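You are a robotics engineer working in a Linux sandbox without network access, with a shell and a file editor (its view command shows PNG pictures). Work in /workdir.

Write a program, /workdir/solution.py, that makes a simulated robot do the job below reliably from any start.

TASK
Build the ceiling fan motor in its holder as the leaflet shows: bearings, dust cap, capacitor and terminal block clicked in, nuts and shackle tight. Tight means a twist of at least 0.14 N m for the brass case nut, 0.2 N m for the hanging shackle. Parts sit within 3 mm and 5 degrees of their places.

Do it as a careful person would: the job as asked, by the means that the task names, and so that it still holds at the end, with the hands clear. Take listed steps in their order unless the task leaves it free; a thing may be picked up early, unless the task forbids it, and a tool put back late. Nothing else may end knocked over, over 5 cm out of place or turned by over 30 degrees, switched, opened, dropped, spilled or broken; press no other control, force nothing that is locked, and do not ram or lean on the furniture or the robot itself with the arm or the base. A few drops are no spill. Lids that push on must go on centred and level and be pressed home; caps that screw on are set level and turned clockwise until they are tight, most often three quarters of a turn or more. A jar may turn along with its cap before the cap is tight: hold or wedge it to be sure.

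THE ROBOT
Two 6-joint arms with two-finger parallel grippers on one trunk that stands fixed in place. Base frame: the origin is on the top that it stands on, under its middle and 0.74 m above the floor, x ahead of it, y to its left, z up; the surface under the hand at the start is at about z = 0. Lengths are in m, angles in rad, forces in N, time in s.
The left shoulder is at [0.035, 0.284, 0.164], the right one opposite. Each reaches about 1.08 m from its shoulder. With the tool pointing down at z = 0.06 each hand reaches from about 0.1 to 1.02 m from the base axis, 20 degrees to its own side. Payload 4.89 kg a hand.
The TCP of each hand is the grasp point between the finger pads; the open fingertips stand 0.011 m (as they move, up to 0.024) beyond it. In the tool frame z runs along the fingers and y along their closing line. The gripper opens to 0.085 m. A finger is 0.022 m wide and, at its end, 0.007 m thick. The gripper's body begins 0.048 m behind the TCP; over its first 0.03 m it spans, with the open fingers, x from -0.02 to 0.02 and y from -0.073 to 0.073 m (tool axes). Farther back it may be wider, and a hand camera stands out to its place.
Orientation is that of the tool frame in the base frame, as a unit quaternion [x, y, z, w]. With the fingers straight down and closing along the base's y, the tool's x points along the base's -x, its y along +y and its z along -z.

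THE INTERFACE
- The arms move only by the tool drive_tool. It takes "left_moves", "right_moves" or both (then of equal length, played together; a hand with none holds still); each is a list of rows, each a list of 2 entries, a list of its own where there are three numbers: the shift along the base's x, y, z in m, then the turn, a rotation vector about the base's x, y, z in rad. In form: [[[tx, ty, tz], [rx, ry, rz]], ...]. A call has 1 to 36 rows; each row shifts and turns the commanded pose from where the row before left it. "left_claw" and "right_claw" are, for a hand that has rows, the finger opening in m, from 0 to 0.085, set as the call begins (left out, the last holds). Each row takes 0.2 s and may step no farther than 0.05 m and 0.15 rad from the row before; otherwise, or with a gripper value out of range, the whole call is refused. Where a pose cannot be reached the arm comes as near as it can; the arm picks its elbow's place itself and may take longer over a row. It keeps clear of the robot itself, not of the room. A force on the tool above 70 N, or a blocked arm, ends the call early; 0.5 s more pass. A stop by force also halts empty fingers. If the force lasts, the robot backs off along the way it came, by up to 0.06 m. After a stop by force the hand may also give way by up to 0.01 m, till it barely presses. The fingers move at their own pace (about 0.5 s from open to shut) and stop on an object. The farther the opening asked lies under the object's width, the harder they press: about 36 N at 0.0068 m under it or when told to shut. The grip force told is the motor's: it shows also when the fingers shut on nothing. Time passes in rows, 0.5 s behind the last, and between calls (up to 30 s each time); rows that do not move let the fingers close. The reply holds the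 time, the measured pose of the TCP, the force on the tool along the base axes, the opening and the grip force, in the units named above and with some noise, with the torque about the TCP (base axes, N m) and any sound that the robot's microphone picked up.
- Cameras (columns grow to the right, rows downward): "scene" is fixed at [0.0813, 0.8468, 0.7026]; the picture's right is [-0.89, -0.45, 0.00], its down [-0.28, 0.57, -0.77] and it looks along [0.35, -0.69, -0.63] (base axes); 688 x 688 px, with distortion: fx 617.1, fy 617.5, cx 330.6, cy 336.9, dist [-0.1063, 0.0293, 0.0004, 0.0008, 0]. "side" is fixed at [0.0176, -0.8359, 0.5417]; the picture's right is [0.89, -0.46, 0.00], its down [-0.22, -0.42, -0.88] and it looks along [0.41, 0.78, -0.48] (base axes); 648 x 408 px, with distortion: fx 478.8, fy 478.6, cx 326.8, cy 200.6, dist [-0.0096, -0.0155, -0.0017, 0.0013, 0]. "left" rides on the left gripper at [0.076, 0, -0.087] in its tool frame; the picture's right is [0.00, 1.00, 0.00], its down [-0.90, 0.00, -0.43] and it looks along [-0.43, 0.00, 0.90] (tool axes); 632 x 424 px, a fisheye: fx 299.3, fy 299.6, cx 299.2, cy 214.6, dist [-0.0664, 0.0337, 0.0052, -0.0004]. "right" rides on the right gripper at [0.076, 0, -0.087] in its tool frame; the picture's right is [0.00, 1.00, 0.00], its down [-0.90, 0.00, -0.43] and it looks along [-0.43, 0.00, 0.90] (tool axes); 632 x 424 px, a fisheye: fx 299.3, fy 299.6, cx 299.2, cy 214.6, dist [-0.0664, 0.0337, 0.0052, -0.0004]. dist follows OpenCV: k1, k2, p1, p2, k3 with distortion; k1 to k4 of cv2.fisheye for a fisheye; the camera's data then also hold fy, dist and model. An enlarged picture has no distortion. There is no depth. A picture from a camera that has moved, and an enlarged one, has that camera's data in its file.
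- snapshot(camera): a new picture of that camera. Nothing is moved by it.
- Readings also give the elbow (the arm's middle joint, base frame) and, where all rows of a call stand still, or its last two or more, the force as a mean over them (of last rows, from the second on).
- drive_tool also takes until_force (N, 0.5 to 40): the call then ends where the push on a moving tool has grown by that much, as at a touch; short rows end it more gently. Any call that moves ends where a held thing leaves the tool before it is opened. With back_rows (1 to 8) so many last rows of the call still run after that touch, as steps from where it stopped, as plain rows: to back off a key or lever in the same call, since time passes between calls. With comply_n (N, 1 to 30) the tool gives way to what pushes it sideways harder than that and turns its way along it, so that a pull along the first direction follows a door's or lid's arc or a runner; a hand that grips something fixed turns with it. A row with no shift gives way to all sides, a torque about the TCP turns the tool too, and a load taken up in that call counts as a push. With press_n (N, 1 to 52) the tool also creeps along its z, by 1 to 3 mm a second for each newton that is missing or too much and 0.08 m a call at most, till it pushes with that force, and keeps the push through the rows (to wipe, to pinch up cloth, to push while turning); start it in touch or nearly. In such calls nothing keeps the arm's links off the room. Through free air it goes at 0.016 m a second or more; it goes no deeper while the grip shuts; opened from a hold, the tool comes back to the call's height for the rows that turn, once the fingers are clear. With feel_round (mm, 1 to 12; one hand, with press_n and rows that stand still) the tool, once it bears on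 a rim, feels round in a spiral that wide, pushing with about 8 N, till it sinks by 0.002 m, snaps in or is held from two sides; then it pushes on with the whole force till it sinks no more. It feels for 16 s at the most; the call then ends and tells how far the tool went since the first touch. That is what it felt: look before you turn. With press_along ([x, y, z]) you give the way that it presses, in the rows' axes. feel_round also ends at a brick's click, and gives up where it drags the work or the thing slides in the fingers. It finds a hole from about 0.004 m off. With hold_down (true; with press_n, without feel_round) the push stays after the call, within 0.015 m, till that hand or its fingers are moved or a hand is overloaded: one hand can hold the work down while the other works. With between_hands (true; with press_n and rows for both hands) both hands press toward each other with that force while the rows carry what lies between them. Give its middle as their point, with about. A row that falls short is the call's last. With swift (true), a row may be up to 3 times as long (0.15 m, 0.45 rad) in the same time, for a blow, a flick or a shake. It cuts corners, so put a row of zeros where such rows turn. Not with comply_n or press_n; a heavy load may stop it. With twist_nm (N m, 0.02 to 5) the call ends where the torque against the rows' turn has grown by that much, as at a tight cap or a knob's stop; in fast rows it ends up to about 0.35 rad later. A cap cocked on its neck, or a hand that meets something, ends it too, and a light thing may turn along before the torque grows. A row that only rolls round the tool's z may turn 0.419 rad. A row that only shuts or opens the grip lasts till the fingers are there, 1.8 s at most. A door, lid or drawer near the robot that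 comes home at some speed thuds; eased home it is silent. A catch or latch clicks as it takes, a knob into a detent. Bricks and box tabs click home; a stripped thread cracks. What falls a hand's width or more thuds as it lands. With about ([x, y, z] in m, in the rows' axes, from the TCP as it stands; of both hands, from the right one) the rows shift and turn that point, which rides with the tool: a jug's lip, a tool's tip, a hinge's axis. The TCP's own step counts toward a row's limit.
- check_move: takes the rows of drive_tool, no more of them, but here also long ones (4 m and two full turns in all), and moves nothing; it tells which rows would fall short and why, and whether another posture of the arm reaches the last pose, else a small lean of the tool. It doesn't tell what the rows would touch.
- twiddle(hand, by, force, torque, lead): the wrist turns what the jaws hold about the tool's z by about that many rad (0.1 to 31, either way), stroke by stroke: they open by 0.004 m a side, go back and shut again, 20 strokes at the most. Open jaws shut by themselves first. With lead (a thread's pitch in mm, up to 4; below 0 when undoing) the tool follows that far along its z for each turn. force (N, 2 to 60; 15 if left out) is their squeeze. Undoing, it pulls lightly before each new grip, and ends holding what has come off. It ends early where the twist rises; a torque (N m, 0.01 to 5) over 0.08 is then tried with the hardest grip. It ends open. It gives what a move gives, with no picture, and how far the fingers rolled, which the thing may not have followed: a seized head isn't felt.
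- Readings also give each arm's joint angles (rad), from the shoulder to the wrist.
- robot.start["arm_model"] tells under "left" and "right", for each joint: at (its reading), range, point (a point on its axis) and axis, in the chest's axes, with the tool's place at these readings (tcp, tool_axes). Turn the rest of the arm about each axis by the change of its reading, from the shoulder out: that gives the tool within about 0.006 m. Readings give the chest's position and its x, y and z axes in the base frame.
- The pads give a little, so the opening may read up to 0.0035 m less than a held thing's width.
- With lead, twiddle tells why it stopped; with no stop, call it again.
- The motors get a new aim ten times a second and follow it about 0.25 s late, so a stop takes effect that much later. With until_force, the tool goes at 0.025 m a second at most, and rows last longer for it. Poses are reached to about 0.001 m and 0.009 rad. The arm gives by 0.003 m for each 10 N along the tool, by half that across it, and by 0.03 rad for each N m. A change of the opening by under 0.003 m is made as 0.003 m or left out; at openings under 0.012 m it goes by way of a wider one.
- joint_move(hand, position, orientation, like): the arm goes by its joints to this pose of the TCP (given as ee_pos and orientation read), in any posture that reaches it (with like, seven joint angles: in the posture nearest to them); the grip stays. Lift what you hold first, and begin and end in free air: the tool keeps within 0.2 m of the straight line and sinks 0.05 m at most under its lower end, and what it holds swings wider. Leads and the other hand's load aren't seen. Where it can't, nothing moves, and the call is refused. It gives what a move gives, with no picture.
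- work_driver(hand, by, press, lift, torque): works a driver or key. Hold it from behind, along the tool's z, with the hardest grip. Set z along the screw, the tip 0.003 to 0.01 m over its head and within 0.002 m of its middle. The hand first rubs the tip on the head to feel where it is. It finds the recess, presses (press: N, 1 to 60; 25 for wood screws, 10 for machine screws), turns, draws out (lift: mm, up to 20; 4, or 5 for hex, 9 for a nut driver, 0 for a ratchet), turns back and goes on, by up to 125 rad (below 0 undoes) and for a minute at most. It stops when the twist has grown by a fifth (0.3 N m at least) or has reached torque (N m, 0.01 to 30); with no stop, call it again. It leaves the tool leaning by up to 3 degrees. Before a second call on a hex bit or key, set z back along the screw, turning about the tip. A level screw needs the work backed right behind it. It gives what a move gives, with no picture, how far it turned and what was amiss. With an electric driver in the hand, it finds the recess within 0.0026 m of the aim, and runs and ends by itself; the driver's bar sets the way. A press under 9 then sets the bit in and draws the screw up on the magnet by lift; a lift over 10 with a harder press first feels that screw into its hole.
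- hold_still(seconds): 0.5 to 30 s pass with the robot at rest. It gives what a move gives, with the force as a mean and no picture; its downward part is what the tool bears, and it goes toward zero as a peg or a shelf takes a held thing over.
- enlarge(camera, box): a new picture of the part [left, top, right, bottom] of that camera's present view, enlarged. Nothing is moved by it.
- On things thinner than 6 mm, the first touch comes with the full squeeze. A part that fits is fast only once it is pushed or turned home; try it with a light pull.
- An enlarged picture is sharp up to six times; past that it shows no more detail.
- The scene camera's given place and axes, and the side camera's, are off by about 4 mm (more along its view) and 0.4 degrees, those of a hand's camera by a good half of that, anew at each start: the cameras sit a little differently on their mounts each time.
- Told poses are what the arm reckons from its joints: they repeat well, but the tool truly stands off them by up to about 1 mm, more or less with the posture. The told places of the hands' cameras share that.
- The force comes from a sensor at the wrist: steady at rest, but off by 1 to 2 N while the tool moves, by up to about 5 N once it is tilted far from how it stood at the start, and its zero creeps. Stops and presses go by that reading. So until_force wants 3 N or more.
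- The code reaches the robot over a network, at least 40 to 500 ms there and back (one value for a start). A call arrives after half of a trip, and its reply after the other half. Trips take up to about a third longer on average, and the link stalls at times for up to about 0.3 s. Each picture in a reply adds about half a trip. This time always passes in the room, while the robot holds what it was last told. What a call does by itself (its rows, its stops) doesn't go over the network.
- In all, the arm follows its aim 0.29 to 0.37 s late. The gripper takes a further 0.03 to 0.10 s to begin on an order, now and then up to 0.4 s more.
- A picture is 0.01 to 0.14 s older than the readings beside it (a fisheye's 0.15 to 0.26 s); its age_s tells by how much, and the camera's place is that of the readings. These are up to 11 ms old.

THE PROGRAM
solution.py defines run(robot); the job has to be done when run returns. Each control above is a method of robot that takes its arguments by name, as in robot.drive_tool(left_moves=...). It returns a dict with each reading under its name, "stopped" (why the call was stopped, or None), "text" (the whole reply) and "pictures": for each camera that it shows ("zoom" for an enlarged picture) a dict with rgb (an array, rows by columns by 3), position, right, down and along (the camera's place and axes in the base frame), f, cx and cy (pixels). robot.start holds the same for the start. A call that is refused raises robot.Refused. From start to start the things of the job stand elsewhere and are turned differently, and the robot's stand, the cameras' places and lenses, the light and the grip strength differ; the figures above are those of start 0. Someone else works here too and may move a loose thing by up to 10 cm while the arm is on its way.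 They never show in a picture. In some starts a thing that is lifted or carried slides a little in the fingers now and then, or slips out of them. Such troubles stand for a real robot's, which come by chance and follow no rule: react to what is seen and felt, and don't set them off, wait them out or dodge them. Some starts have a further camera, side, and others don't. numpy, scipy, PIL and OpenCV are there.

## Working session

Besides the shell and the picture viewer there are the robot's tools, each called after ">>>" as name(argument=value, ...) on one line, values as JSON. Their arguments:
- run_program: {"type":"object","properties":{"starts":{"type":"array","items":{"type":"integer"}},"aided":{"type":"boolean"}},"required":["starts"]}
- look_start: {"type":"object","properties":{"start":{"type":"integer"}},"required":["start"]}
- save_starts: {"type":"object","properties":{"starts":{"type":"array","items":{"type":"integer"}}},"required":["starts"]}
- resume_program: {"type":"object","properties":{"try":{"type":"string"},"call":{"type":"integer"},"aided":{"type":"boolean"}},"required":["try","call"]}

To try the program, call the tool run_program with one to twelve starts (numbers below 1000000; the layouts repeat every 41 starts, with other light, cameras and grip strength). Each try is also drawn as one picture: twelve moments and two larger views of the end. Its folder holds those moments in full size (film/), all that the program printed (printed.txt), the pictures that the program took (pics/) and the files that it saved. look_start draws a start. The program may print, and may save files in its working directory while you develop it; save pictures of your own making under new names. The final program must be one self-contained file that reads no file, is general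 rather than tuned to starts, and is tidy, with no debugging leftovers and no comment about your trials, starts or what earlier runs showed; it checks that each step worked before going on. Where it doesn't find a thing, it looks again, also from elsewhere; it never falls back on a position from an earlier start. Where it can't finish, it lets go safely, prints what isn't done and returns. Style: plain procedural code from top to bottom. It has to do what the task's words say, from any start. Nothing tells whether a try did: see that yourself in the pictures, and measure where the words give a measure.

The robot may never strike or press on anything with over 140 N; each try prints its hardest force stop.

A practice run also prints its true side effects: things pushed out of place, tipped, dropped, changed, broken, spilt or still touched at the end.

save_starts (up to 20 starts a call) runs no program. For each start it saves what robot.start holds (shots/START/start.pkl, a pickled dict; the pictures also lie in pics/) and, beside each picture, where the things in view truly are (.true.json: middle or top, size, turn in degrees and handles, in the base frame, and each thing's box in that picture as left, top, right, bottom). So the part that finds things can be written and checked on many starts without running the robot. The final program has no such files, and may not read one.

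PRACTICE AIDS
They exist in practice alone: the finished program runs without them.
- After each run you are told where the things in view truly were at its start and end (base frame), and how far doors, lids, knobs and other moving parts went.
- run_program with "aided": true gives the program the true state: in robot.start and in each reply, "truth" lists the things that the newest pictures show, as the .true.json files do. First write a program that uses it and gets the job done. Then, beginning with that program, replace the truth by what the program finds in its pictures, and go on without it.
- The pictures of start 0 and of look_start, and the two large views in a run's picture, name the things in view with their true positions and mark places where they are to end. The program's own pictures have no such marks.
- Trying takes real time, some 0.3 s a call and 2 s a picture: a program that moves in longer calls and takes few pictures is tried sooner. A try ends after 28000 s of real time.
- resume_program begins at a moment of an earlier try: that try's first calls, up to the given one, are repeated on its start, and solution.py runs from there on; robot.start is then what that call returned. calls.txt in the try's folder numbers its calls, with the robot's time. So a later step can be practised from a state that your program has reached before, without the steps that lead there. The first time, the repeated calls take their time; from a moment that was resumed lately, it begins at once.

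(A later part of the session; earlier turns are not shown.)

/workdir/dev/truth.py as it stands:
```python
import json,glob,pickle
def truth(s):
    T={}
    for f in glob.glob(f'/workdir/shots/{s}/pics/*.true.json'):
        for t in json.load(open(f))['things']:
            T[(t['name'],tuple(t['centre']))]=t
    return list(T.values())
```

```bash
cd /workdir && cat src/30_sight.py src/35_find.py
```

```text
# ---------------------------------------------------------------- pictures and matching shapes to them

def project(pic, points):
    v = (points - pic['eye']) @ pic['axes'].T
    return v[..., :2] / v[..., 2:] * pic['f'] + pic['centre']


def ray_at(pic, uv):
    return unit(np.r_[(np.asarray(uv) - pic['centre']) / pic['f'], 1] @ pic['axes'])


def on_level(pic, uv, z):
    ray = ray_at(pic, uv)
    return pic['eye'] + ray * (z - pic['eye'][2]) / ray[2]


def in_view(pic, points, border=4):
    uv = project(pic, points)
    ahead = (points - pic['eye']) @ pic['axes'][2] > 0.02
    return ahead & (uv.min(-1) > border) & (uv.max(-1) < len(pic['rgb']) - 1 - border)


def hidden(eye, points, faces):
    """Which points lie behind one of the faces, seen from the eye."""
    corners = (faces - eye).astype(np.float32)
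    normals = np.cross(corners[:, 2] - corners[:, 0], corners[:, 3] - corners[:, 1])
    front = (normals * corners[:, 0]).sum(1) < 0
    corners, normals = corners[front], normals[front]
    rays = ((points - eye) * (1 - 0.0006 / norm(points - eye))[:, None]).astype(np.float32)
    hit = rays @ normals.T < (normals * corners[:, 0]).sum(1)
    for i in range(4):
        hit &= rays @ np.cross(corners[:, i], corners[:, i - 1] - corners[:, i]).T >= 0
    return hit.any(1)


def seen(form, T, pic, points):
    """Which of a shape's points (in its own frame) the picture shows."""
    world = moved(T, points)
    good = in_view(pic, world)
    good[good] = ~hidden(moved(inverse(T), pic['eye']), points[good], form['faces'])
    for screen in pic['screens']:
        good[good] = ~hidden(pic['eye'], world[good], screen)
    return good


def thinned(rows, most):
    return rows if len(rows) <= most else rows[(np.arange(most) * 0.618034 % 1 * len(rows)).astype(int)]


def outline(form, T, pic, most=900):
    """The shape's edges in the picture: their points, pixels, normals in the picture and lengths."""
    e = form['edges']
    to_eye = moved(inverse(T), pic['eye']) - e[:, :3]
    one, two = (e[:, 6:9] * to_eye).sum(1) > 0, (e[:, 9:12] * to_eye).sum(1) > 0
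    e = thinned(e[(one != two) | (one & (e[:, 12] > 0))], most)
    e = e[seen(form, T, pic, e[:, :3])]
    points = moved(T, e[:, :3])
    uv = project(pic, points)
    along = project(pic, points + e[:, 3:6] @ T[:3, :3].T * MM) - uv
    return points, uv, unit(along)[:, ::-1] * [1, -1], norm(along) * e[:, 13]


def painted(form, T, pic, most=300):
    """The shape's painted skin in the picture: pixels, paints and areas."""
    s = form['skin']
    facing = (s[:, 3:6] * unit(moved(inverse(T), pic['eye']) - s[:, :3])).sum(1)
    s = thinned(np.c_[s, facing][(facing > 0.1) & (s[:, 7] > 0)], most)
    s = s[seen(form, T, pic, s[:, :3])]
    return project(pic, moved(T, s[:, :3])), s[:, 7].astype(int), s[:, 6] * s[:, 8]


def tones(rgb):
    r, g, b = np.moveaxis(rgb.astype(np.float32) + 4, -1, 0)
    return np.stack([np.log(r + g + b), np.log(r / g), np.log(g / b)], -1)


def paint_map(tone, paint):
    """How well each pixel's tone matches a paint, from 0 to 1."""
    out = np.ones(tone.shape[:-1], np.float32)
    for i, ((low, high), soft) in enumerate(zip(PAINTS[paint], (0.3, 0.08, 0.1))):
        out *= np.clip(np.minimum(tone[..., i] - low, high - tone[..., i]) / soft + 0.5, 0, 1)
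    return out


def layer(pic, shrink, name):
    """A map made from the picture at 1/shrink of its size: a paint's share, or the edges' doubled direction."""
    if (shrink, name) not in pic['layers']:
        small = cv2.resize(pic['rgb'].astype(np.float32), None, fx=1 / shrink, fy=1 / shrink, interpolation=cv2.INTER_AREA)
        if name == 'edges':
            soft = cv2.GaussianBlur(np.sqrt(small + 4), (0, 0), 0.7)
            gx, gy = cv2.Sobel(soft, -1, 1, 0) / 8, cv2.Sobel(soft, -1, 0, 1) / 8
            xx, xy, yy = (gx * gx).sum(2), (gx * gy).sum(2), (gy * gy).sum(2)
            out = np.dstack([xx - yy, 2 * xy]) / (xx + yy + 0.06 + 0.12 * np.sqrt(xx + yy))[..., None]
        else:
            out = paint_map(tones(cv2.GaussianBlur(small, (0, 0), 0.7)) - W['bench'][pic['hand']], name)[..., None]
        pic['layers'][shrink, name] = np.pad(out, ((64, 64), (64, 64), (0, 0)))
    return pic['layers'][shrink, name]


def slide_sum(image, uv, weights, shrink, reach):
    """The weighted sum of a layer at the pixels, for every shift of them up to reach."""
    u, v = np.round((uv + 0.5) / shrink - 0.5).astype(int).T + 64 - reach
    windows = np.lib.stride_tricks.sliding_window_view(image, (2 * reach + 1,) * 2, (0, 1))
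    return np.tensordot(weights.astype(np.float32), windows[v, u], 2)


def match_map(form, T, pic, shrink, reach):
    """How well the shape matches the picture, by edges and by paint, for every shift of it up to reach."""
    _, uv, n, length = outline(form, T, pic, 500)
    if len(uv) < 20:
        return np.zeros((2 * reach + 1,) * 2)
    doubled = np.c_[n[:, 0] ** 2 - n[:, 1] ** 2, 2 * n[:, 0] * n[:, 1]] * (length / length.sum())[:, None]
    score = slide_sum(layer(pic, shrink, 'edges'), uv, doubled, shrink, reach)
    uv, paint, area = painted(form, T, pic)
    if len(uv) < 5:
        return score
    for i in set(paint):
        weights = area[paint == i, None] / area.sum()
        score += 0.7 * slide_sum(layer(pic, shrink, list(PAINTS)[i]), uv[paint == i], weights, shrink, reach)
    return score / 1.7


def shrink_for(pic, T, cell):
    return max(1, int(round(cell * pic['f'] / norm(T[:3, 3] - pic['eye']))))


def spill(form, T, pic, shrink):
    """How much of the shape's main paint the picture shows just outside its outline."""
    points, uv, n, length = outline(form, T, pic, 150)
    side = np.c_[n, np.zeros(len(n))] @ pic['axes'] * 2.2 * MM
    beside = np.vstack([points + side, points - side])
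    behind = moved(inverse(T), beside + unit(beside - pic['eye']) * 2 * form['size'])
    free = in_view(pic, beside) & ~hidden(moved(inverse(T), pic['eye']), behind, form['faces'])
    if free.sum() < 5 or form['paint'] in ('any', 'wood'):
        return 0.
    weights = np.tile(length, 2)[free, None]
    return slide_sum(layer(pic, shrink, form['paint']), project(pic, beside[free]), weights / weights.sum(), shrink, 0)[0, 0]


def match(form, T, pics, cell=0.4 * MM):
    scores = [match_map(form, T, pic, shrink_for(pic, T, cell), 0)[0, 0]
              - 0.4 * spill(form, T, pic, shrink_for(pic, T, cell)) for pic in pics]
    return float(np.mean(scores))


def search(form, poses, pics, reach, cell=0.6 * MM, rises=(0,)):
    """Each pose slid sideways, and by one of the rises, to where it matches best: (score, pose), the best first."""
    middle = np.mean([moved(T, form['middle']) for T in poses], 0)
    across = np.arange(-int(reach / cell), int(reach / cell) + 1) * cell
    shifts = np.stack(np.meshgrid(across, across, rises), -1).reshape(-1, 3)
    maps = []
    for pic in pics:
        shrink = shrink_for(pic, frame(middle), cell)
        uv = np.clip(np.round((project(pic, middle + shifts) - project(pic, middle)) / shrink), -62, 62).astype(int)
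        maps.append((pic, shrink, np.abs(uv).max(), uv + np.abs(uv).max()))
    found = []
    for T in poses:
        score = np.mean([match_map(form, T, pic, shrink, cells)[uv[:, 1], uv[:, 0]] for pic, shrink, cells, uv in maps], 0)
        found.append((float(score.max()), shifted(T, shifts[score.argmax()])))
    return sorted(found, key=lambda item: -item[0])


def edge_offsets(form, T, pic, reach):
    """For the shape's edge points: which way and how far (m) the picture's nearest edge lies, and a weight."""
    points, uv, n, length = outline(form, T, pic)
    if len(points) < 20:
        return np.zeros((0, 3)), np.zeros((0, 3)), np.zeros(0), np.zeros(0)
    scale = pic['f'] / np.median((points - pic['eye']) @ pic['axes'][2])
    sigma = max(reach * scale, 1.)
    step = max(0.5, sigma / 5)
    blur = round(max(0.7, step), 1)
    if blur not in pic['layers']:
        pic['layers'][blur] = cv2.GaussianBlur(np.sqrt(pic['rgb'].astype(np.float32) + 4), (0, 0), blur)
    d = np.arange(-14, 15) * step
    profile = 0
    for side in (-2, 0, 2):
        at = (uv[:, None] + d[:, None] * n[:, None] + side * n[:, None, ::-1] * [1, -1]).astype(np.float32)
        profile = profile + cv2.remap(pic['layers'][blur], at, None, cv2.INTER_LINEAR, borderMode=cv2.BORDER_REPLICATE)
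    slope = norm(profile[:, 2:] - profile[:, :-2]) / (6 * step) * max(blur, 1)
    before, here, after, d = slope[:, :-2], slope[:, 1:-1], slope[:, 2:], d[2:-2]
    merit = (here >= before) * (here > after) * here ** 2 / (here ** 2 + 0.06) * np.exp(-0.5 * (d / sigma) ** 2)
    i, j = np.arange(len(points)), merit.argmax(1)
    offset = d[j] + step * 0.5 * (after - before)[i, j] / np.maximum((2 * here - before - after)[i, j], 1e-6)
    v = (points - pic['eye']) @ pic['axes'].T
    way = np.c_[n, -(n * v[:, :2]).sum(1) / v[:, 2]] @ pic['axes']
    return points, way, np.clip(offset, d[0], d[-1]) * v[:, 2] / pic['f'], merit[i, j] * length / length.sum()


def robust_step(J, offset, weight, reach, prior, drift):
    """The least squares step that moves edges by their offsets, held back by a prior, with outliers faded out."""
    step = np.zeros(J.shape[1])
    for _ in range(4):
        w = weight / (1 + ((offset - J @ step) / (0.5 * reach)) ** 2) * 40 / (0.15 * MM) ** 2
        step = np.linalg.solve(J.T @ (J * w[:, None]) + prior, J.T @ (w * offset) - prior @ drift)
    return step


def fit(form, T, pics, slack, axes=np.eye(3), reaches=(1.2, 0.8, 0.5, 0.35, 0.25)):
    """The pose near T that puts the shape's edges on those of the pictures.

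    slack: how far it may be from T, in mm along and degrees about the three axes."""
    both = np.kron(np.eye(2), axes)
    prior = both @ np.diag((np.array(slack) * np.repeat([MM, np.pi / 180], 3)) ** -2.) @ both.T
    drift = np.zeros(6)
    for reach in reaches:
        middle = moved(T, form['middle'])
        points, way, offset, weight = map(np.concatenate, zip(*[edge_offsets(form, T, p, reach * MM) for p in pics]))
        step = robust_step(np.c_[way, np.cross(points - middle, way)], offset, weight, reach * MM, prior, drift)
        T = shifted(turned(T, step[3:], middle), step[:3])
        drift += step
    return T


# ---------------------------------------------------------------- finding the things on the bench

UPRIGHT, ON_SIDE, ON_FLANK, ON_HEAD = (0, 0, 0), (0, np.pi / 2, 0), (np.pi / 2, 0, 0), (np.pi, 0, 0)

# Of each kind: the paint that gives it away, that paint's spread and height in mm, and the ways it can lie.
# A way comes with the turn in degrees after which it looks the same, and a handicap if it shows little detail.
KINDS = {'case': ('iron', 45, 35, [(UPRIGHT, 0, 0)]),
         'cover': ('copper', 45, 15, [(UPRIGHT, 120, 0)]),
         'canopy': ('copper', 20, 45, [(UPRIGHT, 0, 0)]),
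         'stator': ('coil', 25, 33, [(UPRIGHT, 0, 0)]),
         'rotor ring': ('yellow', 50, 20, [(UPRIGHT, 0, 0)]),
         'carrier plate': ('navy', 20, 5, [(UPRIGHT, 360, 0)]),
         'tray': (None, 40, 20, [(UPRIGHT, 360, 0)]),
         'stand': (None, 45, 18, [(UPRIGHT, 0, 0.4)]),
         'blue bearing': ('blue', 12, 11, [(UPRIGHT, 0, 0)]),
         'red bearing': ('red', 11, 10, [(UPRIGHT, 0, 0)]),
         'dust cap': ('steel', 15, 12, [(UPRIGHT, 0, 0), (ON_HEAD, 0, 0.1)]),
         'washer': ('steel', 5, 12, [(UPRIGHT, 0, 0)]),
         'capacitor': ('white', 10, 18, [(ON_SIDE, 360, 0), (UPRIGHT, 0, 0), (ON_HEAD, 0, 0.15)]),
         'shackle': ('grey', 12, 18, [(ON_SIDE, 360, 0), (UPRIGHT, 180, 0), (ON_FLANK, 360, 0.05)]),
         'terminal block': ('white', 8, 14, [(UPRIGHT, 180, 0), (ON_SIDE, 360, 0.2), (ON_FLANK, 360, 0.25),
                                             (ON_HEAD, 180, 0.25)]),
         'sleeve': ('black', 7, 15, [(UPRIGHT, 0, 0), (ON_SIDE, 180, 0)]),
         'nut': ('brass', 7, 14, [(ON_SIDE, 360, 0), (UPRIGHT, 0, 0.08), (ON_HEAD, 0, 0.05)]),
         'spacer': ('brass', 7, 12, [(UPRIGHT, 0, 0), (ON_SIDE, 180, 0)])}

FLAT_TOPPED = ('tray', 'holder', 'stand', 'dust cap', 'red bearing', 'blue bearing')

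# The work place as it stands round the holder: the bench from its edge to the tape, the leaflet and the wall.
BENCH_SIDES = (-0.53, 0.44)
LEAFLET_FOOT, LEAFLET_TOP, LEAFLET_HALF = 0.165, (0.329, 0.265), 0.215
WALL = 0.36


def form_of(thing):
    return W['shapes'][thing['kind']]


def middle_of(thing):
    return moved(thing['T'], form_of(thing)['middle'])


def cloud_of(thing):
    return moved(thing['T'], form_of(thing)['cloud'])


def resting(kind, R, spot):
    """The pose in which a part with these axes has its middle over the spot and its lowest point at its height."""
    form = W['shapes'][kind]
    middle = R @ form['middle']
    return frame(np.asarray(spot) - [middle[0], middle[1], (form['cloud'] @ R[2]).min() * (R[2, 2] < 0.99)], R)


def rest_axes(way, period, step=15):
    return [rot([0, 0, np.radians(yaw)]) @ rot(way) for yaw in range(0, period or 1, step)]


def supports(spot, things):
    """The heights at which something at about this spot could rest: on the bench or on one of the things."""
    tops = np.vstack([cloud_of(thing) for thing in things if thing['kind'] in FLAT_TOPPED] + [np.ones((1, 3))])
    tops = tops[norm(tops[:, :2] - spot[:2]) < 0.02]
    heights = set()
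    for offset in ((0, 0), (0.009, 0), (-0.009, 0), (0, 0.009), (0, -0.009)):
        heights.add(round(tops[norm(tops[:, :2] - spot[:2] - offset) < 0.004, 2].max(initial=0.), 3))
    return sorted(heights)


def furniture():
    """Corner points of the robot's feet and trunk and, once the holder is known, of the leaflet."""
    ring = np.array([level(a) for a in np.arange(12) * np.pi / 6])
    solids = [np.vstack([ring * r + (x, y, 0), ring * r + (x, y, 0.2)])
              for x, y, r in ((0.06, -0.42, 0.078), (0.06, 0.42, 0.078), (0.01, 0, 0.06))]
    if 'case' in W:
        solids.append(W['case']['T'][:3, 3] + [(x, y, z) for x, z in ((LEAFLET_FOOT, 0), LEAFLET_TOP, (WALL, 0))
                                               for y in (-LEAFLET_HALF, LEAFLET_HALF)])
    return solids


def cover_up(mask, pic, points, shrink):
    """Clears from the mask what the points' hull hides."""
    ahead = (points - pic['eye']) @ pic['axes'][2] > 0.02
    if ahead.sum() > 2:
        cv2.fillConvexPoly(mask, cv2.convexHull((project(pic, points[ahead]) / shrink).astype(np.int32)), 0)


def open_view(pic, things, small):
    """At a quarter of the picture's size: where it shows something other than furniture, the hand or a large thing."""
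    mask = np.ones((len(pic['rgb']) // 4,) * 2, np.uint8)
    if small:
        wide = int(0.035 * pic['f'] / pic['eye'][2] / 4) * 2 + 1
        foreign = (layer(pic, 4, 'wood')[64:-64, 64:-64, 0] < 0.5).astype(np.uint8)
        mask -= cv2.morphologyEx(foreign, cv2.MORPH_OPEN, cv2.getStructuringElement(cv2.MORPH_ELLIPSE, (wide, wide)))
    for solid in furniture() + [faces.reshape(-1, 3) for faces in pic['screens']]:
        cover_up(mask, pic, solid, 4)
    for thing in things:
        if form_of(thing)['size'] > 0.04 and thing['kind'] not in ('tray', 'holder'):
            solid = np.ones_like(mask)
            for face in (project(pic, moved(thing['T'], form_of(thing)['faces'])) / 4).astype(np.int32):
                cv2.fillConvexPoly(solid, face, 0)
            mask *= cv2.erode(solid, np.ones((3, 3)))
    return mask


def within_reach(kind, spot):
    if kind == 'case':
        return 0.2 < spot[0] < 0.55 and abs(spot[1]) < 0.25
    x, y, _ = spot - W['case']['T'][:3, 3]
    return spot[0] > 0.03 and x < (LEAFLET_FOOT if abs(y) < LEAFLET_HALF - 0.01 else WALL) and BENCH_SIDES[0] < y < BENCH_SIDES[1] + 0.015


def likely_spots(kind, pics, masks):
    """Places where the kind's paint gathers, the most likely first."""
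    paint, spread, height, _ = KINDS[kind]
    peaks = []
    for pic, mask in zip(pics, masks):
        sigma = spread * MM * pic['f'] / pic['eye'][2] / 4
        share = layer(pic, 4, paint)[64:-64, 64:-64, 0] * mask
        cue = cv2.GaussianBlur(share, (0, 0), sigma, borderType=cv2.BORDER_CONSTANT)
        if spread < 10:
            cue -= 1.5 * cv2.GaussianBlur(share, (0, 0), 3 * sigma)
        for v, u in np.argwhere((cue == maximum_filter(cue, int(2 * sigma) + 3)) & (cue > 0.03)):
            peaks.append((cue[v, u], on_level(pic, np.array([u, v]) * 4 + 1.5, height * MM)))
    spots = []
    for _, spot in sorted(peaks, key=lambda peak: -peak[0]):
        if within_reach(kind, spot) and all(norm(spot - other) > max(0.012, spread * MM) for other in spots):
            spots.append(spot)
    return spots


def best_view(pics, masks, spot, radius):
    """The picture that shows the spot and its surroundings most fully and directly."""
    points = spot + radius * np.array([(0, 0, 0), (1, 0, 0), (-1, 0, 0), (0, 1, 0), (0, -1, 0)])
    costs = []
    for pic, mask in zip(pics, masks):
        u, v = (project(pic, points[in_view(pic, points)]) / 4).astype(int).T
        costs.append(norm((pic['eye'] - spot)[:2]) - 0.03 * mask[v, u].sum() - 0.2 * len(u))
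    return pics[int(np.argmin(costs))]


def overlap(a, b):
    """The share of the smaller thing's outline, seen from above, that it shares with the other at the same height."""
    small, large = sorted((a, b), key=lambda thing: form_of(thing)['size'])
    points, cloud = cloud_of(small), cloud_of(large)
    if norm(middle_of(a) - middle_of(b)) > form_of(a)['size'] + form_of(b)['size'] + 0.01:
        return 0.
    if a['kind'] == b['kind'] and norm((middle_of(a) - middle_of(b))[:2]) < 0.015:
        return 1.
    hull = cv2.convexHull((cloud[:, :2] / MM).astype(np.float32))
    inside = np.array([cv2.pointPolygonTest(hull, tuple(p / MM), True) > -2 for p in thinned(points[:, :2], 60)])
    return inside.mean() * (points[:, 2].min() < min(cloud[:, 2].max(), form_of(large)['height']) - 0.004)


def spots_to_try(kind, pics, masks, things):
    if kind == 'stand':
        return [spot for x in np.arange(0.15, 0.7, 0.13) for y in np.arange(-0.55, 0.5, 0.13)
                for spot in [np.array([x, y, 0.018])] if within_reach(kind, spot)]
    if kind == 'tray':
        return [middle_of(thing) for thing in things if thing['kind'] == 'washer'][:2]
    spots = likely_spots(kind, pics, masks)
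    if kind == 'washer':
        spots[:0] = [moved(thing['T'], np.array([4, y, 22]) * MM) for thing in things if thing['kind'] == 'tray'
                     for y in (-WASHER_PITCH, 0, WASHER_PITCH)]
    spots.sort(key=lambda spot: spot[1] > (W['case']['T'][1, 3] + BENCH_SIDES[1] if 'case' in W else 1) - 0.012 or any(
        norm((spot - middle_of(thing))[:2]) < 0.6 * form_of(thing)['size'] < 0.02 for thing in things))
    return spots[:14 if W['shapes'][kind]['size'] < 0.04 else 4]


def guesses(kind, pics, things):
    """Poses that things of this kind may have in pictures taken from above, each with its score."""
    form, (_, spread, height, ways) = W['shapes'][kind], KINDS[kind]
    small = form['size'] < 0.04
    masks = [open_view(pic, things, small) for pic in pics]
    found = []
    for spot in spots_to_try(kind, pics, masks, things):
        pic = best_view(pics, masks, spot, 0.8 * form['size'])
        if not in_view(pic, spot):
            continue
        tries = []
        for z in supports(spot, things) if small else [0.]:
            under = on_level(pic, project(pic, spot), z + height * MM) * [1, 1, 0] + z * UP
            for way, period, handicap in ways:
                poses = [resting(kind, R, under) for R in rest_axes(way, period, 15 if small else 6)]
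                best = search(form, poses, [pic], (3 + 1.5 * spread) * MM, max(0.9, spread / 25) * MM)
                tries += [(score - handicap, T, handicap) for score, T in best[:2 if small else 4]]
        for _, T, handicap in sorted(tries, key=lambda item: -item[0])[:5]:
            T = fit(form, T, [pic], (2, 2, 0.3, 0.5, 0.5, 6), reaches=(1.2, 0.8, 0.6) if small else (4, 3, 2, 1.2, 0.8))
            found.append(dict(kind=kind, T=T, score=match(form, T, [pic], 0.6 * MM) - handicap))
    return found


def find(wanted, pics, things):
    """The best matches for the wanted kinds that have room beside each other and the given things."""
    wanted, chosen = list(wanted), []
    for thing in sorted((guess for kind in set(wanted) for guess in guesses(kind, pics, things)), key=lambda t: -t['score']):
        others = [other for other in chosen + things if 'tray' not in (thing['kind'], other['kind'])
                  and other['kind'] != 'holder']
        if thing['kind'] in wanted and thing['score'] > 0.25 and all(overlap(thing, other) < 0.5 for other in others):
            wanted.remove(thing['kind'])
            chosen.append(thing)
    return chosen
```

```bash
cd /workdir && cat src/40_move.py src/50_look.py; cat dev/hooks.py dev/e6.py dev/lib.py
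```

```text
# ---------------------------------------------------------------- keeping clear of things

NEUTRAL = np.array([0.25, -0.05, 1.62, 1.57, 1.571, 0.25])
PARKS = [np.array([q1, -0.2, 1.7, 1.5, 1.571, 0.]) for q1 in (-0.5, -1.5, 0.)]
TRUNK = np.array([(0, 0, 0.03, 0.07), (0, 0, 0.1, 0.06)] + [(-0.01, 0, z, 0.04) for z in np.arange(0.16, 0.7, 0.05)])
CORNERS = np.array([(i, j, k) for i in (0, 1) for j in (0, 1) for k in (0, 1)])


def box_corners(boxes):
    return boxes[:, CORNERS, [0, 1, 2]]


def surroundings():
    """Points on the leaflet and over the neighbour's things."""
    slope = [(LEAFLET_FOOT + s * (LEAFLET_TOP[0] - LEAFLET_FOOT), s * LEAFLET_TOP[1]) for s in np.linspace(0, 1, 32)]
    points = [(x, y, z) for x, z in slope for y in np.linspace(-LEAFLET_HALF, LEAFLET_HALF, 44)]
    points += [(x, y, z) for x0, z in slope[::2] for x in np.arange(x0, WALL, 0.02) for y in (-LEAFLET_HALF, LEAFLET_HALF)]
    points += [(x, BENCH_SIDES[1] + y, z) for x in np.arange(-0.12, WALL, 0.015)
               for y, z in ((0.02, 0.015), (0.035, 0.03), (0.055, 0.04), (0.08, 0.05), (0.11, 0.06), (0.15, 0.06))]
    return np.array(points) + W['case']['T'][:3, 3]


def arm_balls(hand, q):
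    T, balls = arm_at(hand, q)
    fist = [(0, 0, -0.13, 0.06), (0.075, 0, -0.1, 0.04), (0, 0.035, -0.06, 0.05), (0, -0.035, -0.06, 0.05), (0, 0, -0.01, 0.06)]
    return np.vstack([balls, np.c_[moved(T, np.array(fist)[:, :3]), np.array(fist)[:, 3]]])


def scene(hand, without=(), park=None):
    """What the hand has to keep clear of, with the other arm where it is or at a parking place."""
    other = OTHER[hand]
    clouds = [cloud_of(thing) for thing in W['things'] if not any(thing is gone for gone in (*without, *W['held'].values()))]
    points = np.vstack(clouds + [W['surroundings']])
    return dict(points=points, tree=cKDTree(points),
                balls=np.vstack([arm_balls(other, joints_of(other) if park is None else PARKS[park]), TRUNK]))


def hand_gap(T, boxes, points):
    """The room between the hand and the points. All but the pads need 2 mm more."""
    if not len(points):
        return 0.05
    gaps = box_gaps(boxes, moved(inverse(T), points)).min(1)
    return min(gaps[:2].min(), gaps[2:].min() - 0.002)


def arm_room(hand, T, boxes, around, q=None):
    """The room that the arm has to spare at this pose against itself, the other arm and the wall; None if it has none."""
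    q = joints_for(hand, T) if q is None else q
    if q is None:
        return None
    balls = arm_at(hand, q)[1]
    others = around['balls']
    fist = (box_gaps(boxes, moved(inverse(T), others[:, :3])) - others[:, 3]).min()
    reach = max((balls[:, 0] + balls[:, 3]).max(), moved(T, box_corners(boxes))[..., 0].max())
    room = min(own_gap(T, balls, boxes) - 0.022, min(fist, ball_gap(balls[4:], others)) - 0.025, W['wall'] - reach - 0.01,
               (balls[20:, 2] - balls[20:, 3]).min() - 0.015,
               (around['tree'].query(balls[20:, :3], distance_upper_bound=0.1)[0] - balls[20:, 3]).min() - 0.01)
    return room if room >= 0 else None


def room_at(T, boxes, around, load=None):
    """The room between the things, and the hand with its load (points in the tool's frame)."""
    heights = moved(T, box_corners(boxes))[..., 2].min(1)
    local = (around['points'] - T[:3, 3]) @ T[:3, :3]
    near = (np.abs(local - [0.02, 0, -0.07]) < [0.105, 0.11, 0.12]).all(1)
    room = min(hand_gap(T, boxes, around['points'][near]), heights[2:].min() + 0.003, heights[:2].min() + 0.006)
    if load is not None:
        points = moved(T, load)
        room = min(room, around['tree'].query(points, distance_upper_bound=0.05)[0].min(), points[:, 2].min())
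    return min(room, 0.025)


# ---------------------------------------------------------------- moving

def call(name, **arguments):
    reply = getattr(W['robot'], name)(**arguments)
    if 'left_ee_pos' in reply:
        W['reading'] = reply
    return reply


def tool(hand):
    reading = W['reading']
    return frame(reading[hand + '_ee_pos'] + W['offset'][hand], Rotation.from_quat(reading[hand + '_orientation']).as_matrix())


def joints_of(hand):
    q = np.array(W['reading'][hand + '_joint angles'])
    return np.delete(q, 2)


def opening(hand):
    return W['reading'][hand + '_width']


def force_on(hand):
    return np.array(W['reading'][hand + '_ft_force'])


def apart(A, B):
    """The distance and the angle between two poses."""
    return norm(B[:3, 3] - A[:3, 3]), norm(rotvec(B[:3, :3] @ A[:3, :3].T))


def straight(A, B, step=0.03):
    turn = rotvec(B[:3, :3] @ A[:3, :3].T)
    count = int(max(norm(B[:3, 3] - A[:3, 3]) / step, norm(turn) / min(0.12, 12 * step))) + 1
    return [shifted(turned(A, s * turn), s * (B[:3, 3] - A[:3, 3])) for s in np.arange(1, count + 1) / count]


def rows_for(poses):
    return [[(B[:3, 3] - A[:3, 3]).tolist(), rotvec(B[:3, :3] @ A[:3, :3].T).tolist()] for A, B in zip(poses, poses[1:])]


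def drive(hand, poses, claw=None, wait=0, **options):
    """Drives the tool through the poses and then waits some rows. Tells why it stopped short, if it did."""
    rows = rows_for([W['aim'][hand]] + list(poses)) + [STILL] * wait
    if claw is not None:
        options[hand + '_claw'] = float(np.clip(claw, 0, 0.085))
    for first in range(0, len(rows), 36):
        stopped = call('drive_tool', **{hand + '_moves': rows[first:first + 36]}, **options)['stopped']
        if stopped:
            break
    if len(poses):
        W['aim'][hand] = poses[-1]
    off, askew = apart(W['aim'][hand], tool(hand))
    if stopped or 'press_n' in options or (off > 0.004 or askew > 0.04):
        W['aim'][hand] = tool(hand)
    return stopped


def glide(hand, T, step=0.02, **options):
    return drive(hand, straight(W['aim'][hand], T, step), **options)


def settle(hand, T, step=0.01):
    """Brings the tool in free air as near to the pose as it can be told."""
    for _ in range(3):
        off, askew = apart(tool(hand), T)
        if off < 0.0005 and askew < 0.004:
            break
        W['aim'][hand] = tool(hand)
        glide(hand, T, step, wait=1)


def by_joints(hand, stops):
    """Poses through the stops with all joints turning evenly; None if out of reach."""
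    poses = []
    for A, B in zip(stops, stops[1:]):
        a, b = joints_for(hand, A), joints_for(hand, B)
        if a is None or b is None:
            return None
        count = int(max(np.abs(b - a).max() / 0.1, *(np.array(apart(A, B)) / (0.03, 0.1)))) + 1
        corners = [A] + [arm_at(hand, a + (b - a) * s)[0] for s in np.arange(1, count) / count] + [B]
        poses += [T for C, D in zip(corners, corners[1:]) for T in straight(C, D, 0.042)]
    return poses


def load_of(hand):
    thing = W['held'].get(hand)
    return thing and moved(thing['grip'], thinned(form_of(thing)['cloud'], 200))


def route(hand, A, B, boxes, around, load=None):
    """A clear way from A to B, over the top of things where need be, or None."""
    def clear(poses, least):
        fine = [T for C, D in zip(poses, poses[1:]) for T in straight(C, D, 0.022)]
        return all(arm_room(hand, T, boxes, around) is not None and room_at(T, boxes, around, load) >= least
                   for T in fine[-2::-1])

    def raised(T, z):
        return shifted(T, max(0., z - T[2, 3]) * UP)

    ends = [room_at(T, boxes, around, load) - 0.002 for T in (A, B)]
    roll = joints_of(hand)[5]
    middles = [arm_at(hand, np.r_[q1, NEUTRAL[1:5], turn])[0] for turn in (roll, 0) for q1 in (NEUTRAL[0], -0.3, 0.8)]
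    for middle in [None] + middles:
        for height in (0, 0.1, 0.16, 0.22, 0.28, 0.34):
            stops = [raised(A, height)] + [middle] * (middle is not None) + [raised(B, height)]
            across = by_joints(hand, stops)
            if across is None:
                continue
            least = min(0.018, *ends) if apart(A, B)[0] < 0.12 and height == 0 else 0.018
            if clear(stops[:1] + across, least) and clear([A, stops[0]], min(0.01, ends[0])) and clear([B, stops[-1]], min(0.01, ends[1])):
                return straight(A, stops[0]) * int(height > A[2, 3]) + across + straight(stops[-1], B) * int(height > B[2, 3])
    return None


def travel(hand, T, claw=None, wait=1):
    """Takes the hand, with what it holds, through free air to the pose."""
    widths = [opening(hand)] + [claw] * (claw is not None)
    poses = route(hand, W['aim'][hand], T, hand_boxes(max(widths), min(widths)), scene(hand), load_of(hand))
    if poses is None:
        raise Trouble(f'no clear way for the {hand} hand')
    W['parked'][hand] = None
    stopped = drive(hand, poses, claw, wait)
    if stopped or apart(tool(hand), T)[0] > 0.004:
        raise Trouble(f'the {hand} hand stopped on its way: {stopped}')


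def make_way(hand, park):
    """Parks the other arm, so that this one can work."""
    other = OTHER[hand]
    if W['parked'][other] != park:
        if W['parked'][hand] is None and not W['held'].get(hand):
            travel(hand, arm_at(hand, PARKS[0])[0], wait=0)
            W['parked'][hand] = 0
        travel(other, arm_at(other, PARKS[park])[0], wait=0)
        W['parked'][other] = park


# ---------------------------------------------------------------- the hands' cameras

def camera_frame(picture):
    return frame(picture['position'], Rotation.from_matrix(np.c_[picture['right'], picture['down'], picture['along']]).as_matrix())


def place_camera(pic):
    """Sets where the picture was taken from, with the camera's mount as it is known now."""
    T = shifted(pic['told'] @ W['mount'][pic['hand']], W['offset'][pic['hand']])
    pic.update(eye=T[:3, 3], axes=T[:3, :3].T)


def hand_faces(hand):
    boxes = hand_boxes(opening(hand))[:9]
    faces = [brick(*(box.T.ravel() / MM), 'any')[0] for box in boxes]
    quads = [np.stack([g, np.roll(g, -1, 1), np.roll(g, (-1, -1), (0, 1)), np.roll(g, -1, 0)], 2)[:3] for g in faces]
    return moved(tool(hand), np.reshape(quads, (-1, 4, 3)))


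def photo(hand, point, size):
    """An enlarged picture of what lies within size of the point."""
    lens = W['lens'][hand]
    v = moved(inverse(tool(hand) @ W['camera'][hand] @ W['mount'][hand]), np.asarray(point))
    angle = np.arctan2(norm(v[:2]), v[2])
    uv = unit(v[:2]) * lens['f'] * angle * np.polyval([*lens['dist'][::-1], 1], angle ** 2) + (lens['cx'], lens['cy'])
    half = int(np.clip(lens['f'] * np.arctan2(size, norm(v)), 50, 170))
    u, v = np.clip(uv.round(), half, np.array(lens['rgb'].shape[1::-1]) - half).astype(int).tolist()
    picture = call('enlarge', camera=hand, box=[u - half, v - half, u + half, v + half])['pictures']['zoom']
    pic = dict(rgb=np.ascontiguousarray(picture['rgb']), told=camera_frame(picture), f=float(picture['f']), hand=hand,
               centre=np.array([picture['cx'], picture['cy']], float), screens=[hand_faces(hand)], layers={})
    place_camera(pic)
    return pic


def view_pose(R, point, distance, slant):
    """The pose with axes R from which the camera sees the point at that angle from the fingers' direction."""
    return frame(point - R @ (CAMERA_AT + distance * np.array([-np.sin(slant), 0, np.cos(slant)])), R)


def measure_mount(hand, pics):
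    """Finds how the camera sits on its mount, from pictures of the case."""
    form, case = W['shapes']['case'], W['case']['T']
    prior = np.diag(np.array([8 * MM, 8 * MM, 0.2 * MM, 0.001, 0.001, 0.02] + [3 * MM] * 3 + [0.006] * 3) ** -2.)
    drift = np.zeros(12)
    for reach in (None, None, 1.5, 1., 0.7, 0.5, 0.35, 0.25, 0.25):
        rows, middle = [], moved(case, form['middle'])
        for pic in pics:
            if reach is None:
                shift = search(form, [case], [pic], 0.015)[0][1][:3, 3] - case[:3, 3]
                way = unit(np.cross(middle - pic['eye'], pic['axes'][:2]))
                points, offset, weight = np.array([middle] * 2), way @ shift, np.full(2, 0.02)
            else:
                points, way, offset, weight = edge_offsets(form, case, pic, reach * MM)
            rows.append(np.c_[way, np.cross(points - middle, way), -way @ pic['axes'].T,
                              -np.cross(points - pic['eye'], way) @ pic['axes'].T, offset, weight])
        rows = np.vstack(rows)
        step = robust_step(rows[:, :12], rows[:, 12], rows[:, 13], (reach or 8) * MM, prior, drift)
        drift += step
        case = shifted(turned(case, step[3:6], middle), step[:3])
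        W['mount'][hand] = W['mount'][hand] @ frame(step[6:9], rot(step[9:]))
        for pic in pics:
            place_camera(pic)
    return case


# ---------------------------------------------------------------- looking round

SEARCH_ORDER = [['cover'], ['canopy'], ['stator'], ['rotor ring'], ['carrier plate'],
                ['blue bearing', 'red bearing', 'dust cap'], ['washer'],
                ['capacitor', 'shackle', 'terminal block', 'sleeve', 'spacer', 'nut']]
REVERSIBLE = ('red bearing', 'blue bearing', 'spacer', 'sleeve', 'washer')


def begin(robot):
    W.clear()
    W.update(robot=robot, reading=robot.start, shapes=build_shapes(), things=[], held={}, bench={}, aim={}, camera={},
             lens={}, mount={}, offset={hand: np.zeros(3) for hand in HANDS}, parked={}, surroundings=np.array([[2., 0, 0]]), wall=1.)
    for hand in HANDS:
        W['aim'][hand], W['mount'][hand], W['parked'][hand] = tool(hand), np.eye(4), None
        W['lens'][hand] = (robot.start['pictures'] if hand in robot.start['pictures']
                           else call('snapshot', camera=hand)['pictures'])[hand]
        W['camera'][hand] = inverse(tool(hand)) @ camera_frame(W['lens'][hand])


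def measure_bench(hand, pics):
    tone = np.vstack([tones(pic['rgb'][::4, ::4]).reshape(-1, 3) for pic in pics])
    W['bench'][hand] = np.median(tone[(tone[:, 1] > 0.1) & (tone[:, 2] > 0.1)], 0)
    for pic in pics:
        pic['layers'].clear()


def from_above(hand, x, y):
    """A wide picture of the bench round this place."""
    lean, back = (0.35, 0.) if x < 0.33 else (0., 0.07)
    travel(hand, view_pose(downward(np.pi, lean), np.array([x - back, y, 0.41]), 0, 0), claw=0.085)
    return photo(hand, (x, y, 0), 0.2)


def find_holder():
    """Finds the case in its holder, and measures on it the cameras' mounts and how the two arms' readings differ."""
    cases = {}
    for hand in HANDS:
        make_way(hand, 0)
        for x, y in ((0.36, -0.03), (0.42, 0.1), (0.42, -0.15)):
            pic = from_above(hand, x, y)
            measure_bench(hand, [pic])
            W.pop('case', None)
            found = [thing for thing in find(['case'], [pic], []) if thing['score'] > 0.45]
            if found:
                break
        else:
            raise Trouble('the case is nowhere to be seen')
        W['case'] = found[0]
        W['surroundings'], W['wall'] = surroundings(), W['case']['T'][0, 3] + WALL
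        middle, pics = W['case']['T'][:3, 3] + 0.03 * UP, []
        for height, yaws in ((0.21, (0, -1.6, 1.6)), (0.1, (2.2, 0, -2.2))):
            for yaw in yaws:
                travel(hand, frame(middle + height * UP, downward(np.pi + yaw)))
                pics.append(photo(hand, middle, 0.092))
        cases[hand] = measure_mount(hand, pics)
    middle = np.mean([T[:3, 3] for T in cases.values()], 0) * [1, 1, 0]
    for hand in HANDS:
        W['offset'][hand] = middle - cases[hand][:3, 3]
        W['aim'][hand] = shifted(W['aim'][hand], W['offset'][hand])
    W['case']['T'] = frame(middle, rot(np.mean([heading(T[:3, 0]) for T in cases.values()]) * UP))
    W['things'] = [W['case'], dict(kind='holder', T=W['case']['T'])]


def survey_pictures():
    x, y, _ = W['case']['T'][:3, 3]
    pics = []
    for hand, columns in (('left', (0.05, 0.3)), ('right', (-0.17, -0.4))):
        make_way(hand, 1)
        taken = [from_above(hand, *place) for place in ((0.22, y + columns[0]), (x + 0.15, y + columns[0]),
                                                        (x + 0.2, y + columns[1]), (0.27, y + columns[1]))]
        measure_bench(hand, taken)
        pics += taken
    return pics


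def add_found(wanted, pics):
    """Looks for the wanted kinds in the pictures and notes them as loose parts."""
    for group in SEARCH_ORDER:
        if group == ['washer'] and not any(thing['kind'] == 'tray' for thing in W['things']):
            washers = find(['washer'] * 2, pics, W['things'])
            W['things'] += find(['tray'], pics, W['things'] + washers) + find(['stand'], pics, W['things'])
        W['things'] += [dict(thing, loose=True) for thing in find([kind for kind in wanted if kind in group], pics, W['things'])]


def forget(thing):
    W['things'] = [other for other in W['things'] if other is not thing]


def screened(pic, thing):
    """The picture, with the other things that hide some of this one noted as its screens."""
    points, screens = thinned(cloud_of(thing), 60), pic['screens'][:1]
    for other in W['things']:
        if other is not thing and norm(middle_of(other) - middle_of(thing)) < form_of(other)['size'] + form_of(thing)['size'] + 0.06:
            faces = moved(other['T'], form_of(other)['faces'])
            if hidden(pic['eye'], points + 0.001 * UP, faces).mean() > 0.03:
                screens = screens + [faces]
    return dict(pic, screens=screens)


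def unobstructed(eye, thing):
    """The share of the thing that no other thing hides from there."""
    points, share = thinned(cloud_of(thing), 30) + 0.002 * UP, 1.
    line = np.linspace(middle_of(thing), eye, 12)
    for other in W['things']:
        if other is not thing and norm(line - middle_of(other)).min() < form_of(other)['size'] + form_of(thing)['size']:
            share -= hidden(moved(inverse(other['T']), eye), moved(inverse(other['T']), points), form_of(other)['faces']).mean()
    return share


def hand_costs(point):
    """How far it goes against the grain to use each hand at this point."""
    return {hand: 3 * max(0., point[1] * MIRROR[hand][1] + 0.03) + 0.15 * (W['parked'][hand] is not None) for hand in HANDS}


def close_ups(thing, size, hand=None):
    """Two pictures of the thing from near by, from directions that differ."""
    point, boxes = middle_of(thing), hand_boxes(0.085)
    distance = 0.185 + 0.8 * size
    options = []
    for side, cost in hand_costs(point).items():
        for park in range(len(PARKS)) if hand in (None, side) else ():
            for yaw in np.arange(12) * np.pi / 6:
                for lean in (0, 0.3, 0.55):
                    away = abs(rotvec(downward(yaw) @ tool(side)[:3, :3].T)[2])
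                    options.append((cost + 0.3 * (W['parked'][OTHER[side]] != park) + 0.1 * away + lean, side, park, yaw, lean))
    best, arounds = None, {}
    for cost, side, park, yaw, lean in sorted(options):
        if best and cost > best[0]:
            break
        poses = [view_pose(downward(yaw, lean), point, distance, slant) for slant in (lean * 0.6 - 0.08, lean * 0.3 + 0.5)]
        around = arounds.setdefault((side, park), None) or scene(side, park=park)
        arounds[side, park] = around
        if all(arm_room(side, T, boxes, around) is not None and room_at(T, boxes, around) > 0.02 for T in poses):
            cost += 2 * sum(1 - unobstructed(moved(T, CAMERA_AT), thing) for T in poses)
            best = min(best or (np.inf,), (cost, side, park, poses), key=lambda item: item[0])
    if best is None:
        raise Trouble(f"no view of the {thing['kind']}")
    _, side, park, poses = best
    make_way(side, park)
    pics = []
    for T in poses:
        travel(side, T, claw=0.085)
        pics.append(photo(side, point, size))
    return pics


def leaning_axes(kind):
    """All ways a part may lie or lean, some 15 degrees apart."""
    tips = [np.zeros(3)] + [level(a * 2 * np.pi / n) * angle for angle, n in ((0.27, 6), (0.55, 12), (0.8, 12)) for a in range(n)]
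    kept, round_part = [], kind not in ('shackle', 'terminal block')
    for tip in tips if round_part else tips[:7]:
        for way, period, _ in KINDS[kind][3][:None if round_part else 1]:
            for R in rest_axes(way, period):
                R = rot(tip) @ R
                nearest = max((abs(R[:, 2] @ K[:, 2]) if kind in REVERSIBLE else R[:, 2] @ K[:, 2] for K in kept), default=0)
                if not round_part or nearest < 0.975:
                    kept.append(R)
    return kept


def best_pose(kind, axes, middle, pics, reach, tries):
    """The best match in the pictures of a part with one of these axes, round the middle: (score, pose)."""
    form = W['shapes'][kind]
    poses = [frame(middle - R @ form['middle'], R) for R in axes]
    best = (-1, None)
    for _, T in search(form, poses, pics, reach, 0.8 * MM, np.arange(-14, 15, 2) * MM)[:tries]:
        T = search(form, [T], pics, 2 * MM, 0.5 * MM, np.arange(-3, 4) * MM)[0][1]
        T = fit(form, T, pics, (2, 2, 2, 6, 6, 6), reaches=(1.5, 1, 0.7, 0.5, 0.35, 0.25))
        best = max(best, (match(form, T, pics), T), key=lambda item: item[0])
    return best


def inspect(thing):
    """Measures a loose part's pose, and its kind, from near by. Tells whether it was there."""
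    kind, middle, small = thing['kind'], middle_of(thing), form_of(thing)['size'] < 0.04
    pics = close_ups(thing, form_of(thing)['size'] + 0.016)
    pics = [screened(pic, thing) if small else pic for pic in pics]
    axes = [rot([0, 0, yaw]) @ thing['T'][:3, :3] for yaw in (0, -0.15, 0.15)]
    score, T = best_pose(kind, axes, middle, pics, 0.01, 2)
    if score < 0.72 and small:
        for other in ('nut', 'spacer') if kind in ('nut', 'spacer') else (kind,):
            rival = best_pose(other, leaning_axes(other), middle, pics, 0.012, 6)
            if rival[0] > score + 0.02:
                (score, T), kind = rival, other
    if score < 0.42:
        return False
    if kind != thing['kind']:
        doubles = [other for other in W['things'] if other.get('loose') and other['kind'] == kind and not other.get('sure')]
        if doubles:
            min(doubles, key=lambda other: other['score'])['kind'] = thing['kind']
    thing.update(kind=kind, T=T, score=score, sure=True)
    return True


# ======== dev hooks
import pickle, time, os, sys, traceback, json
DEV = dict(n=0, calls=0, t0=time.time(), pics=[])
def log(*a):
    with open('log.txt', 'a') as f: print(f"[{DEV['calls']} {W['reading'].get('clock',0):.0f}s]", *a, file=f)
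def mm(v): return (np.asarray(v) * 1000).round(1).tolist()
def deg(v): return np.degrees(v).round(1).tolist()
_call, _photo = call, photo
def call(name, **a):
    DEV['calls'] += 1
    r = _call(name, **a)
    DEV['last'] = r
    if r.get('stopped') or name in ('twiddle',) or any(k in a for k in ('press_n', 'until_force', 'twist_nm')) or 'sound' in r['text'] or 'click' in r['text']:
        h = 'left' if 'left_moves' in a or a.get('hand') == 'left' else 'right'
        log('  ', name, {k: v for k, v in a.items() if 'moves' not in k}, '->', {k: v for k, v in r.items() if not k.startswith(('left', 'right', 'chest')) and k not in ('text', 'pictures', 'clock', 'truth') and v is not None},
            mm(r[h + '_ee_pos']), 'F', r[h + '_ft_force'], 'M', r[h + '_torque'], 'w', r[h + '_width'])
    if 'truth' in r:
        for t in r['truth']: DEV.setdefault('truth', {})[t['name']] = t
    return r
def photo(hand, point, size):
    pic = _photo(hand, point, size); DEV['n'] += 1; pic['name'] = n = f"p{DEV['n']:03d}"
    cv2.imwrite(n + '.jpg', pic['rgb'][:, :, ::-1], [cv2.IMWRITE_JPEG_QUALITY, 97])
    pickle.dump(dict({k: v for k, v in pic.items() if k not in ('rgb', 'layers')}, tool=tool(hand), width=opening(hand), bench=dict(W['bench']), call=DEV['calls']), open(n + '.pkl', 'wb'))
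    return pic
def checkpoint(name):
    pickle.dump(dict(W={k: v for k, v in W.items() if k not in ('robot', 'shapes', 'reading')}, calls=DEV['calls'], n=DEV['n']), open(f"state_{DEV['calls']:04d}_{name}.pkl", 'wb'))
    log('== checkpoint', name, f"real {time.time()-DEV['t0']:.0f}s cpu {time.process_time():.0f}s")
def restore(robot, f):
    s = pickle.load(open(f, 'rb')); W.clear(); W.update(s['W'], robot=robot, reading=robot.start, shapes=build_shapes()); DEV.update(calls=s['calls'], n=s['n'])
PARTS = ['red bearing', 'rotor ring', 'stator', 'spacer', 'cover'] + ['washer'] * 3 + ['nut'] * 3 + ['blue bearing', 'dust cap', 'carrier plate', 'terminal block', 'capacitor', 'sleeve', 'canopy', 'shackle']
def run(robot):
    try:
        begin(robot); find_holder(); checkpoint('cal')
        log('case', mm(W['case']['T'][:3, 3]), deg(heading(W['case']['T'][:3, 0])), mm(W['offset']['right']), {h: mm(W['mount'][h][:3, 3]) for h in HANDS})
        add_found(PARTS, survey_pictures()); checkpoint('survey')
        for t in sorted([t for t in W['things'] if t.get('loose')], key=lambda t: t['T'][1, 3]):
            k, s, m, n = t['kind'], t['score'], middle_of(t), DEV['n']
            try: ok = inspect(t)
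            except Trouble as e: ok = e
            log('insp', n + 1, k, round(s, 2), '->', ok, t['kind'], round(t['score'], 2), mm(middle_of(t)), 'moved', mm(middle_of(t) - m), 'tilt', deg(tilt_of(t['T'])), 'low', mm(cloud_of(t)[:, 2].min()))
        checkpoint('inspected')
    except Exception:
        log(traceback.format_exc())
import glob, json, time, os, sys, pickle
for f in sorted(glob.glob('/workdir/src/*.py')): exec(compile(open(f).read(), f, 'exec'))
W['shapes']=SH=build_shapes(); W['bench']={}
def load(f,hand=None):
    c=json.load(open(f[:-4]+'.json')); rgb=np.ascontiguousarray(cv2.imread(f)[:,:,::-1])
    hand=hand or ('left' if 'left' in f else 'right')
    return dict(rgb=rgb,eye=np.array(c['position']),axes=np.array([c['right'],c['down'],c['along']]),f=c['f'],centre=np.array([c['cx'],c['cy']]),screens=[],layers={},hand=hand,name=f)
def overlay(form,T,pic,size=420,crop=True):
    _,uv,n,l=outline(form,T,pic,3000)
    c=project(pic,moved(T,form['middle'])); r=form['size']*1.15*pic['f']/norm(moved(T,form['middle'])-pic['eye'])
    if not crop: c=np.array([316,316.]); r=316
    k=size/2/r; im=cv2.warpAffine(pic['rgb'][:,:,::-1].copy(),np.array([[k,0,size/2-k*c[0]],[0,k,size/2-k*c[1]]]),(size,size),flags=2)
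    im=(255*(im/255.)**.75).astype(np.uint8)
    for p in (uv-c)*k+size/2: cv2.circle(im,(int(p[0]*8),int(p[1]*8)),6,(0,255,0),-1,cv2.LINE_AA,3)
    return im
def sheet(ims,cols):
    ims=list(ims)
    while len(ims)%cols: ims.append(0*ims[0])
    cv2.imwrite('/workdir/dev/m.png',np.vstack([np.hstack(ims[i:i+cols]) for i in range(0,len(ims),cols)]))
def label(im,t): cv2.putText(im,t,(2,12),0,.42,(0,255,255),1); return im
sys.path.insert(0,'/workdir/dev')
from truth import truth
NAMES={'bright rotor ring':'rotor ring','rewound stator':'stator','brass spacer':'spacer','small copper-brown cover':'cover','case washer':'washer','blue carrier plate':'carrier plate','black rubber sleeve':'sleeve','copper-brown canopy':'canopy','red-sealed bearing':'red bearing','brass case nut':'nut','blue-sealed bearing':'blue bearing','steel dust cap':'dust cap'}
def survey_dir(s): return '/workdir/runs/007_start0' if s==0 else f'/workdir/runs/008_start{s}'
def lp(d,n):
    p=pickle.load(open(f'{d}/p{n:03d}.pkl','rb')); p['rgb']=np.ascontiguousarray(cv2.imread(f'{d}/p{n:03d}.jpg')[:,:,::-1]); p['layers']={}; W['bench'].update(p['bench']); return p
def state(d,name=''):
    s=pickle.load(open(sorted(glob.glob(f'{d}/state_*{name}*.pkl'))[-1],'rb')); W.update(s['W']); return s
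def mm(v): return (np.asarray(v)*1000).round(1).tolist()
def deg(v): return np.degrees(v).round(1).tolist()
```

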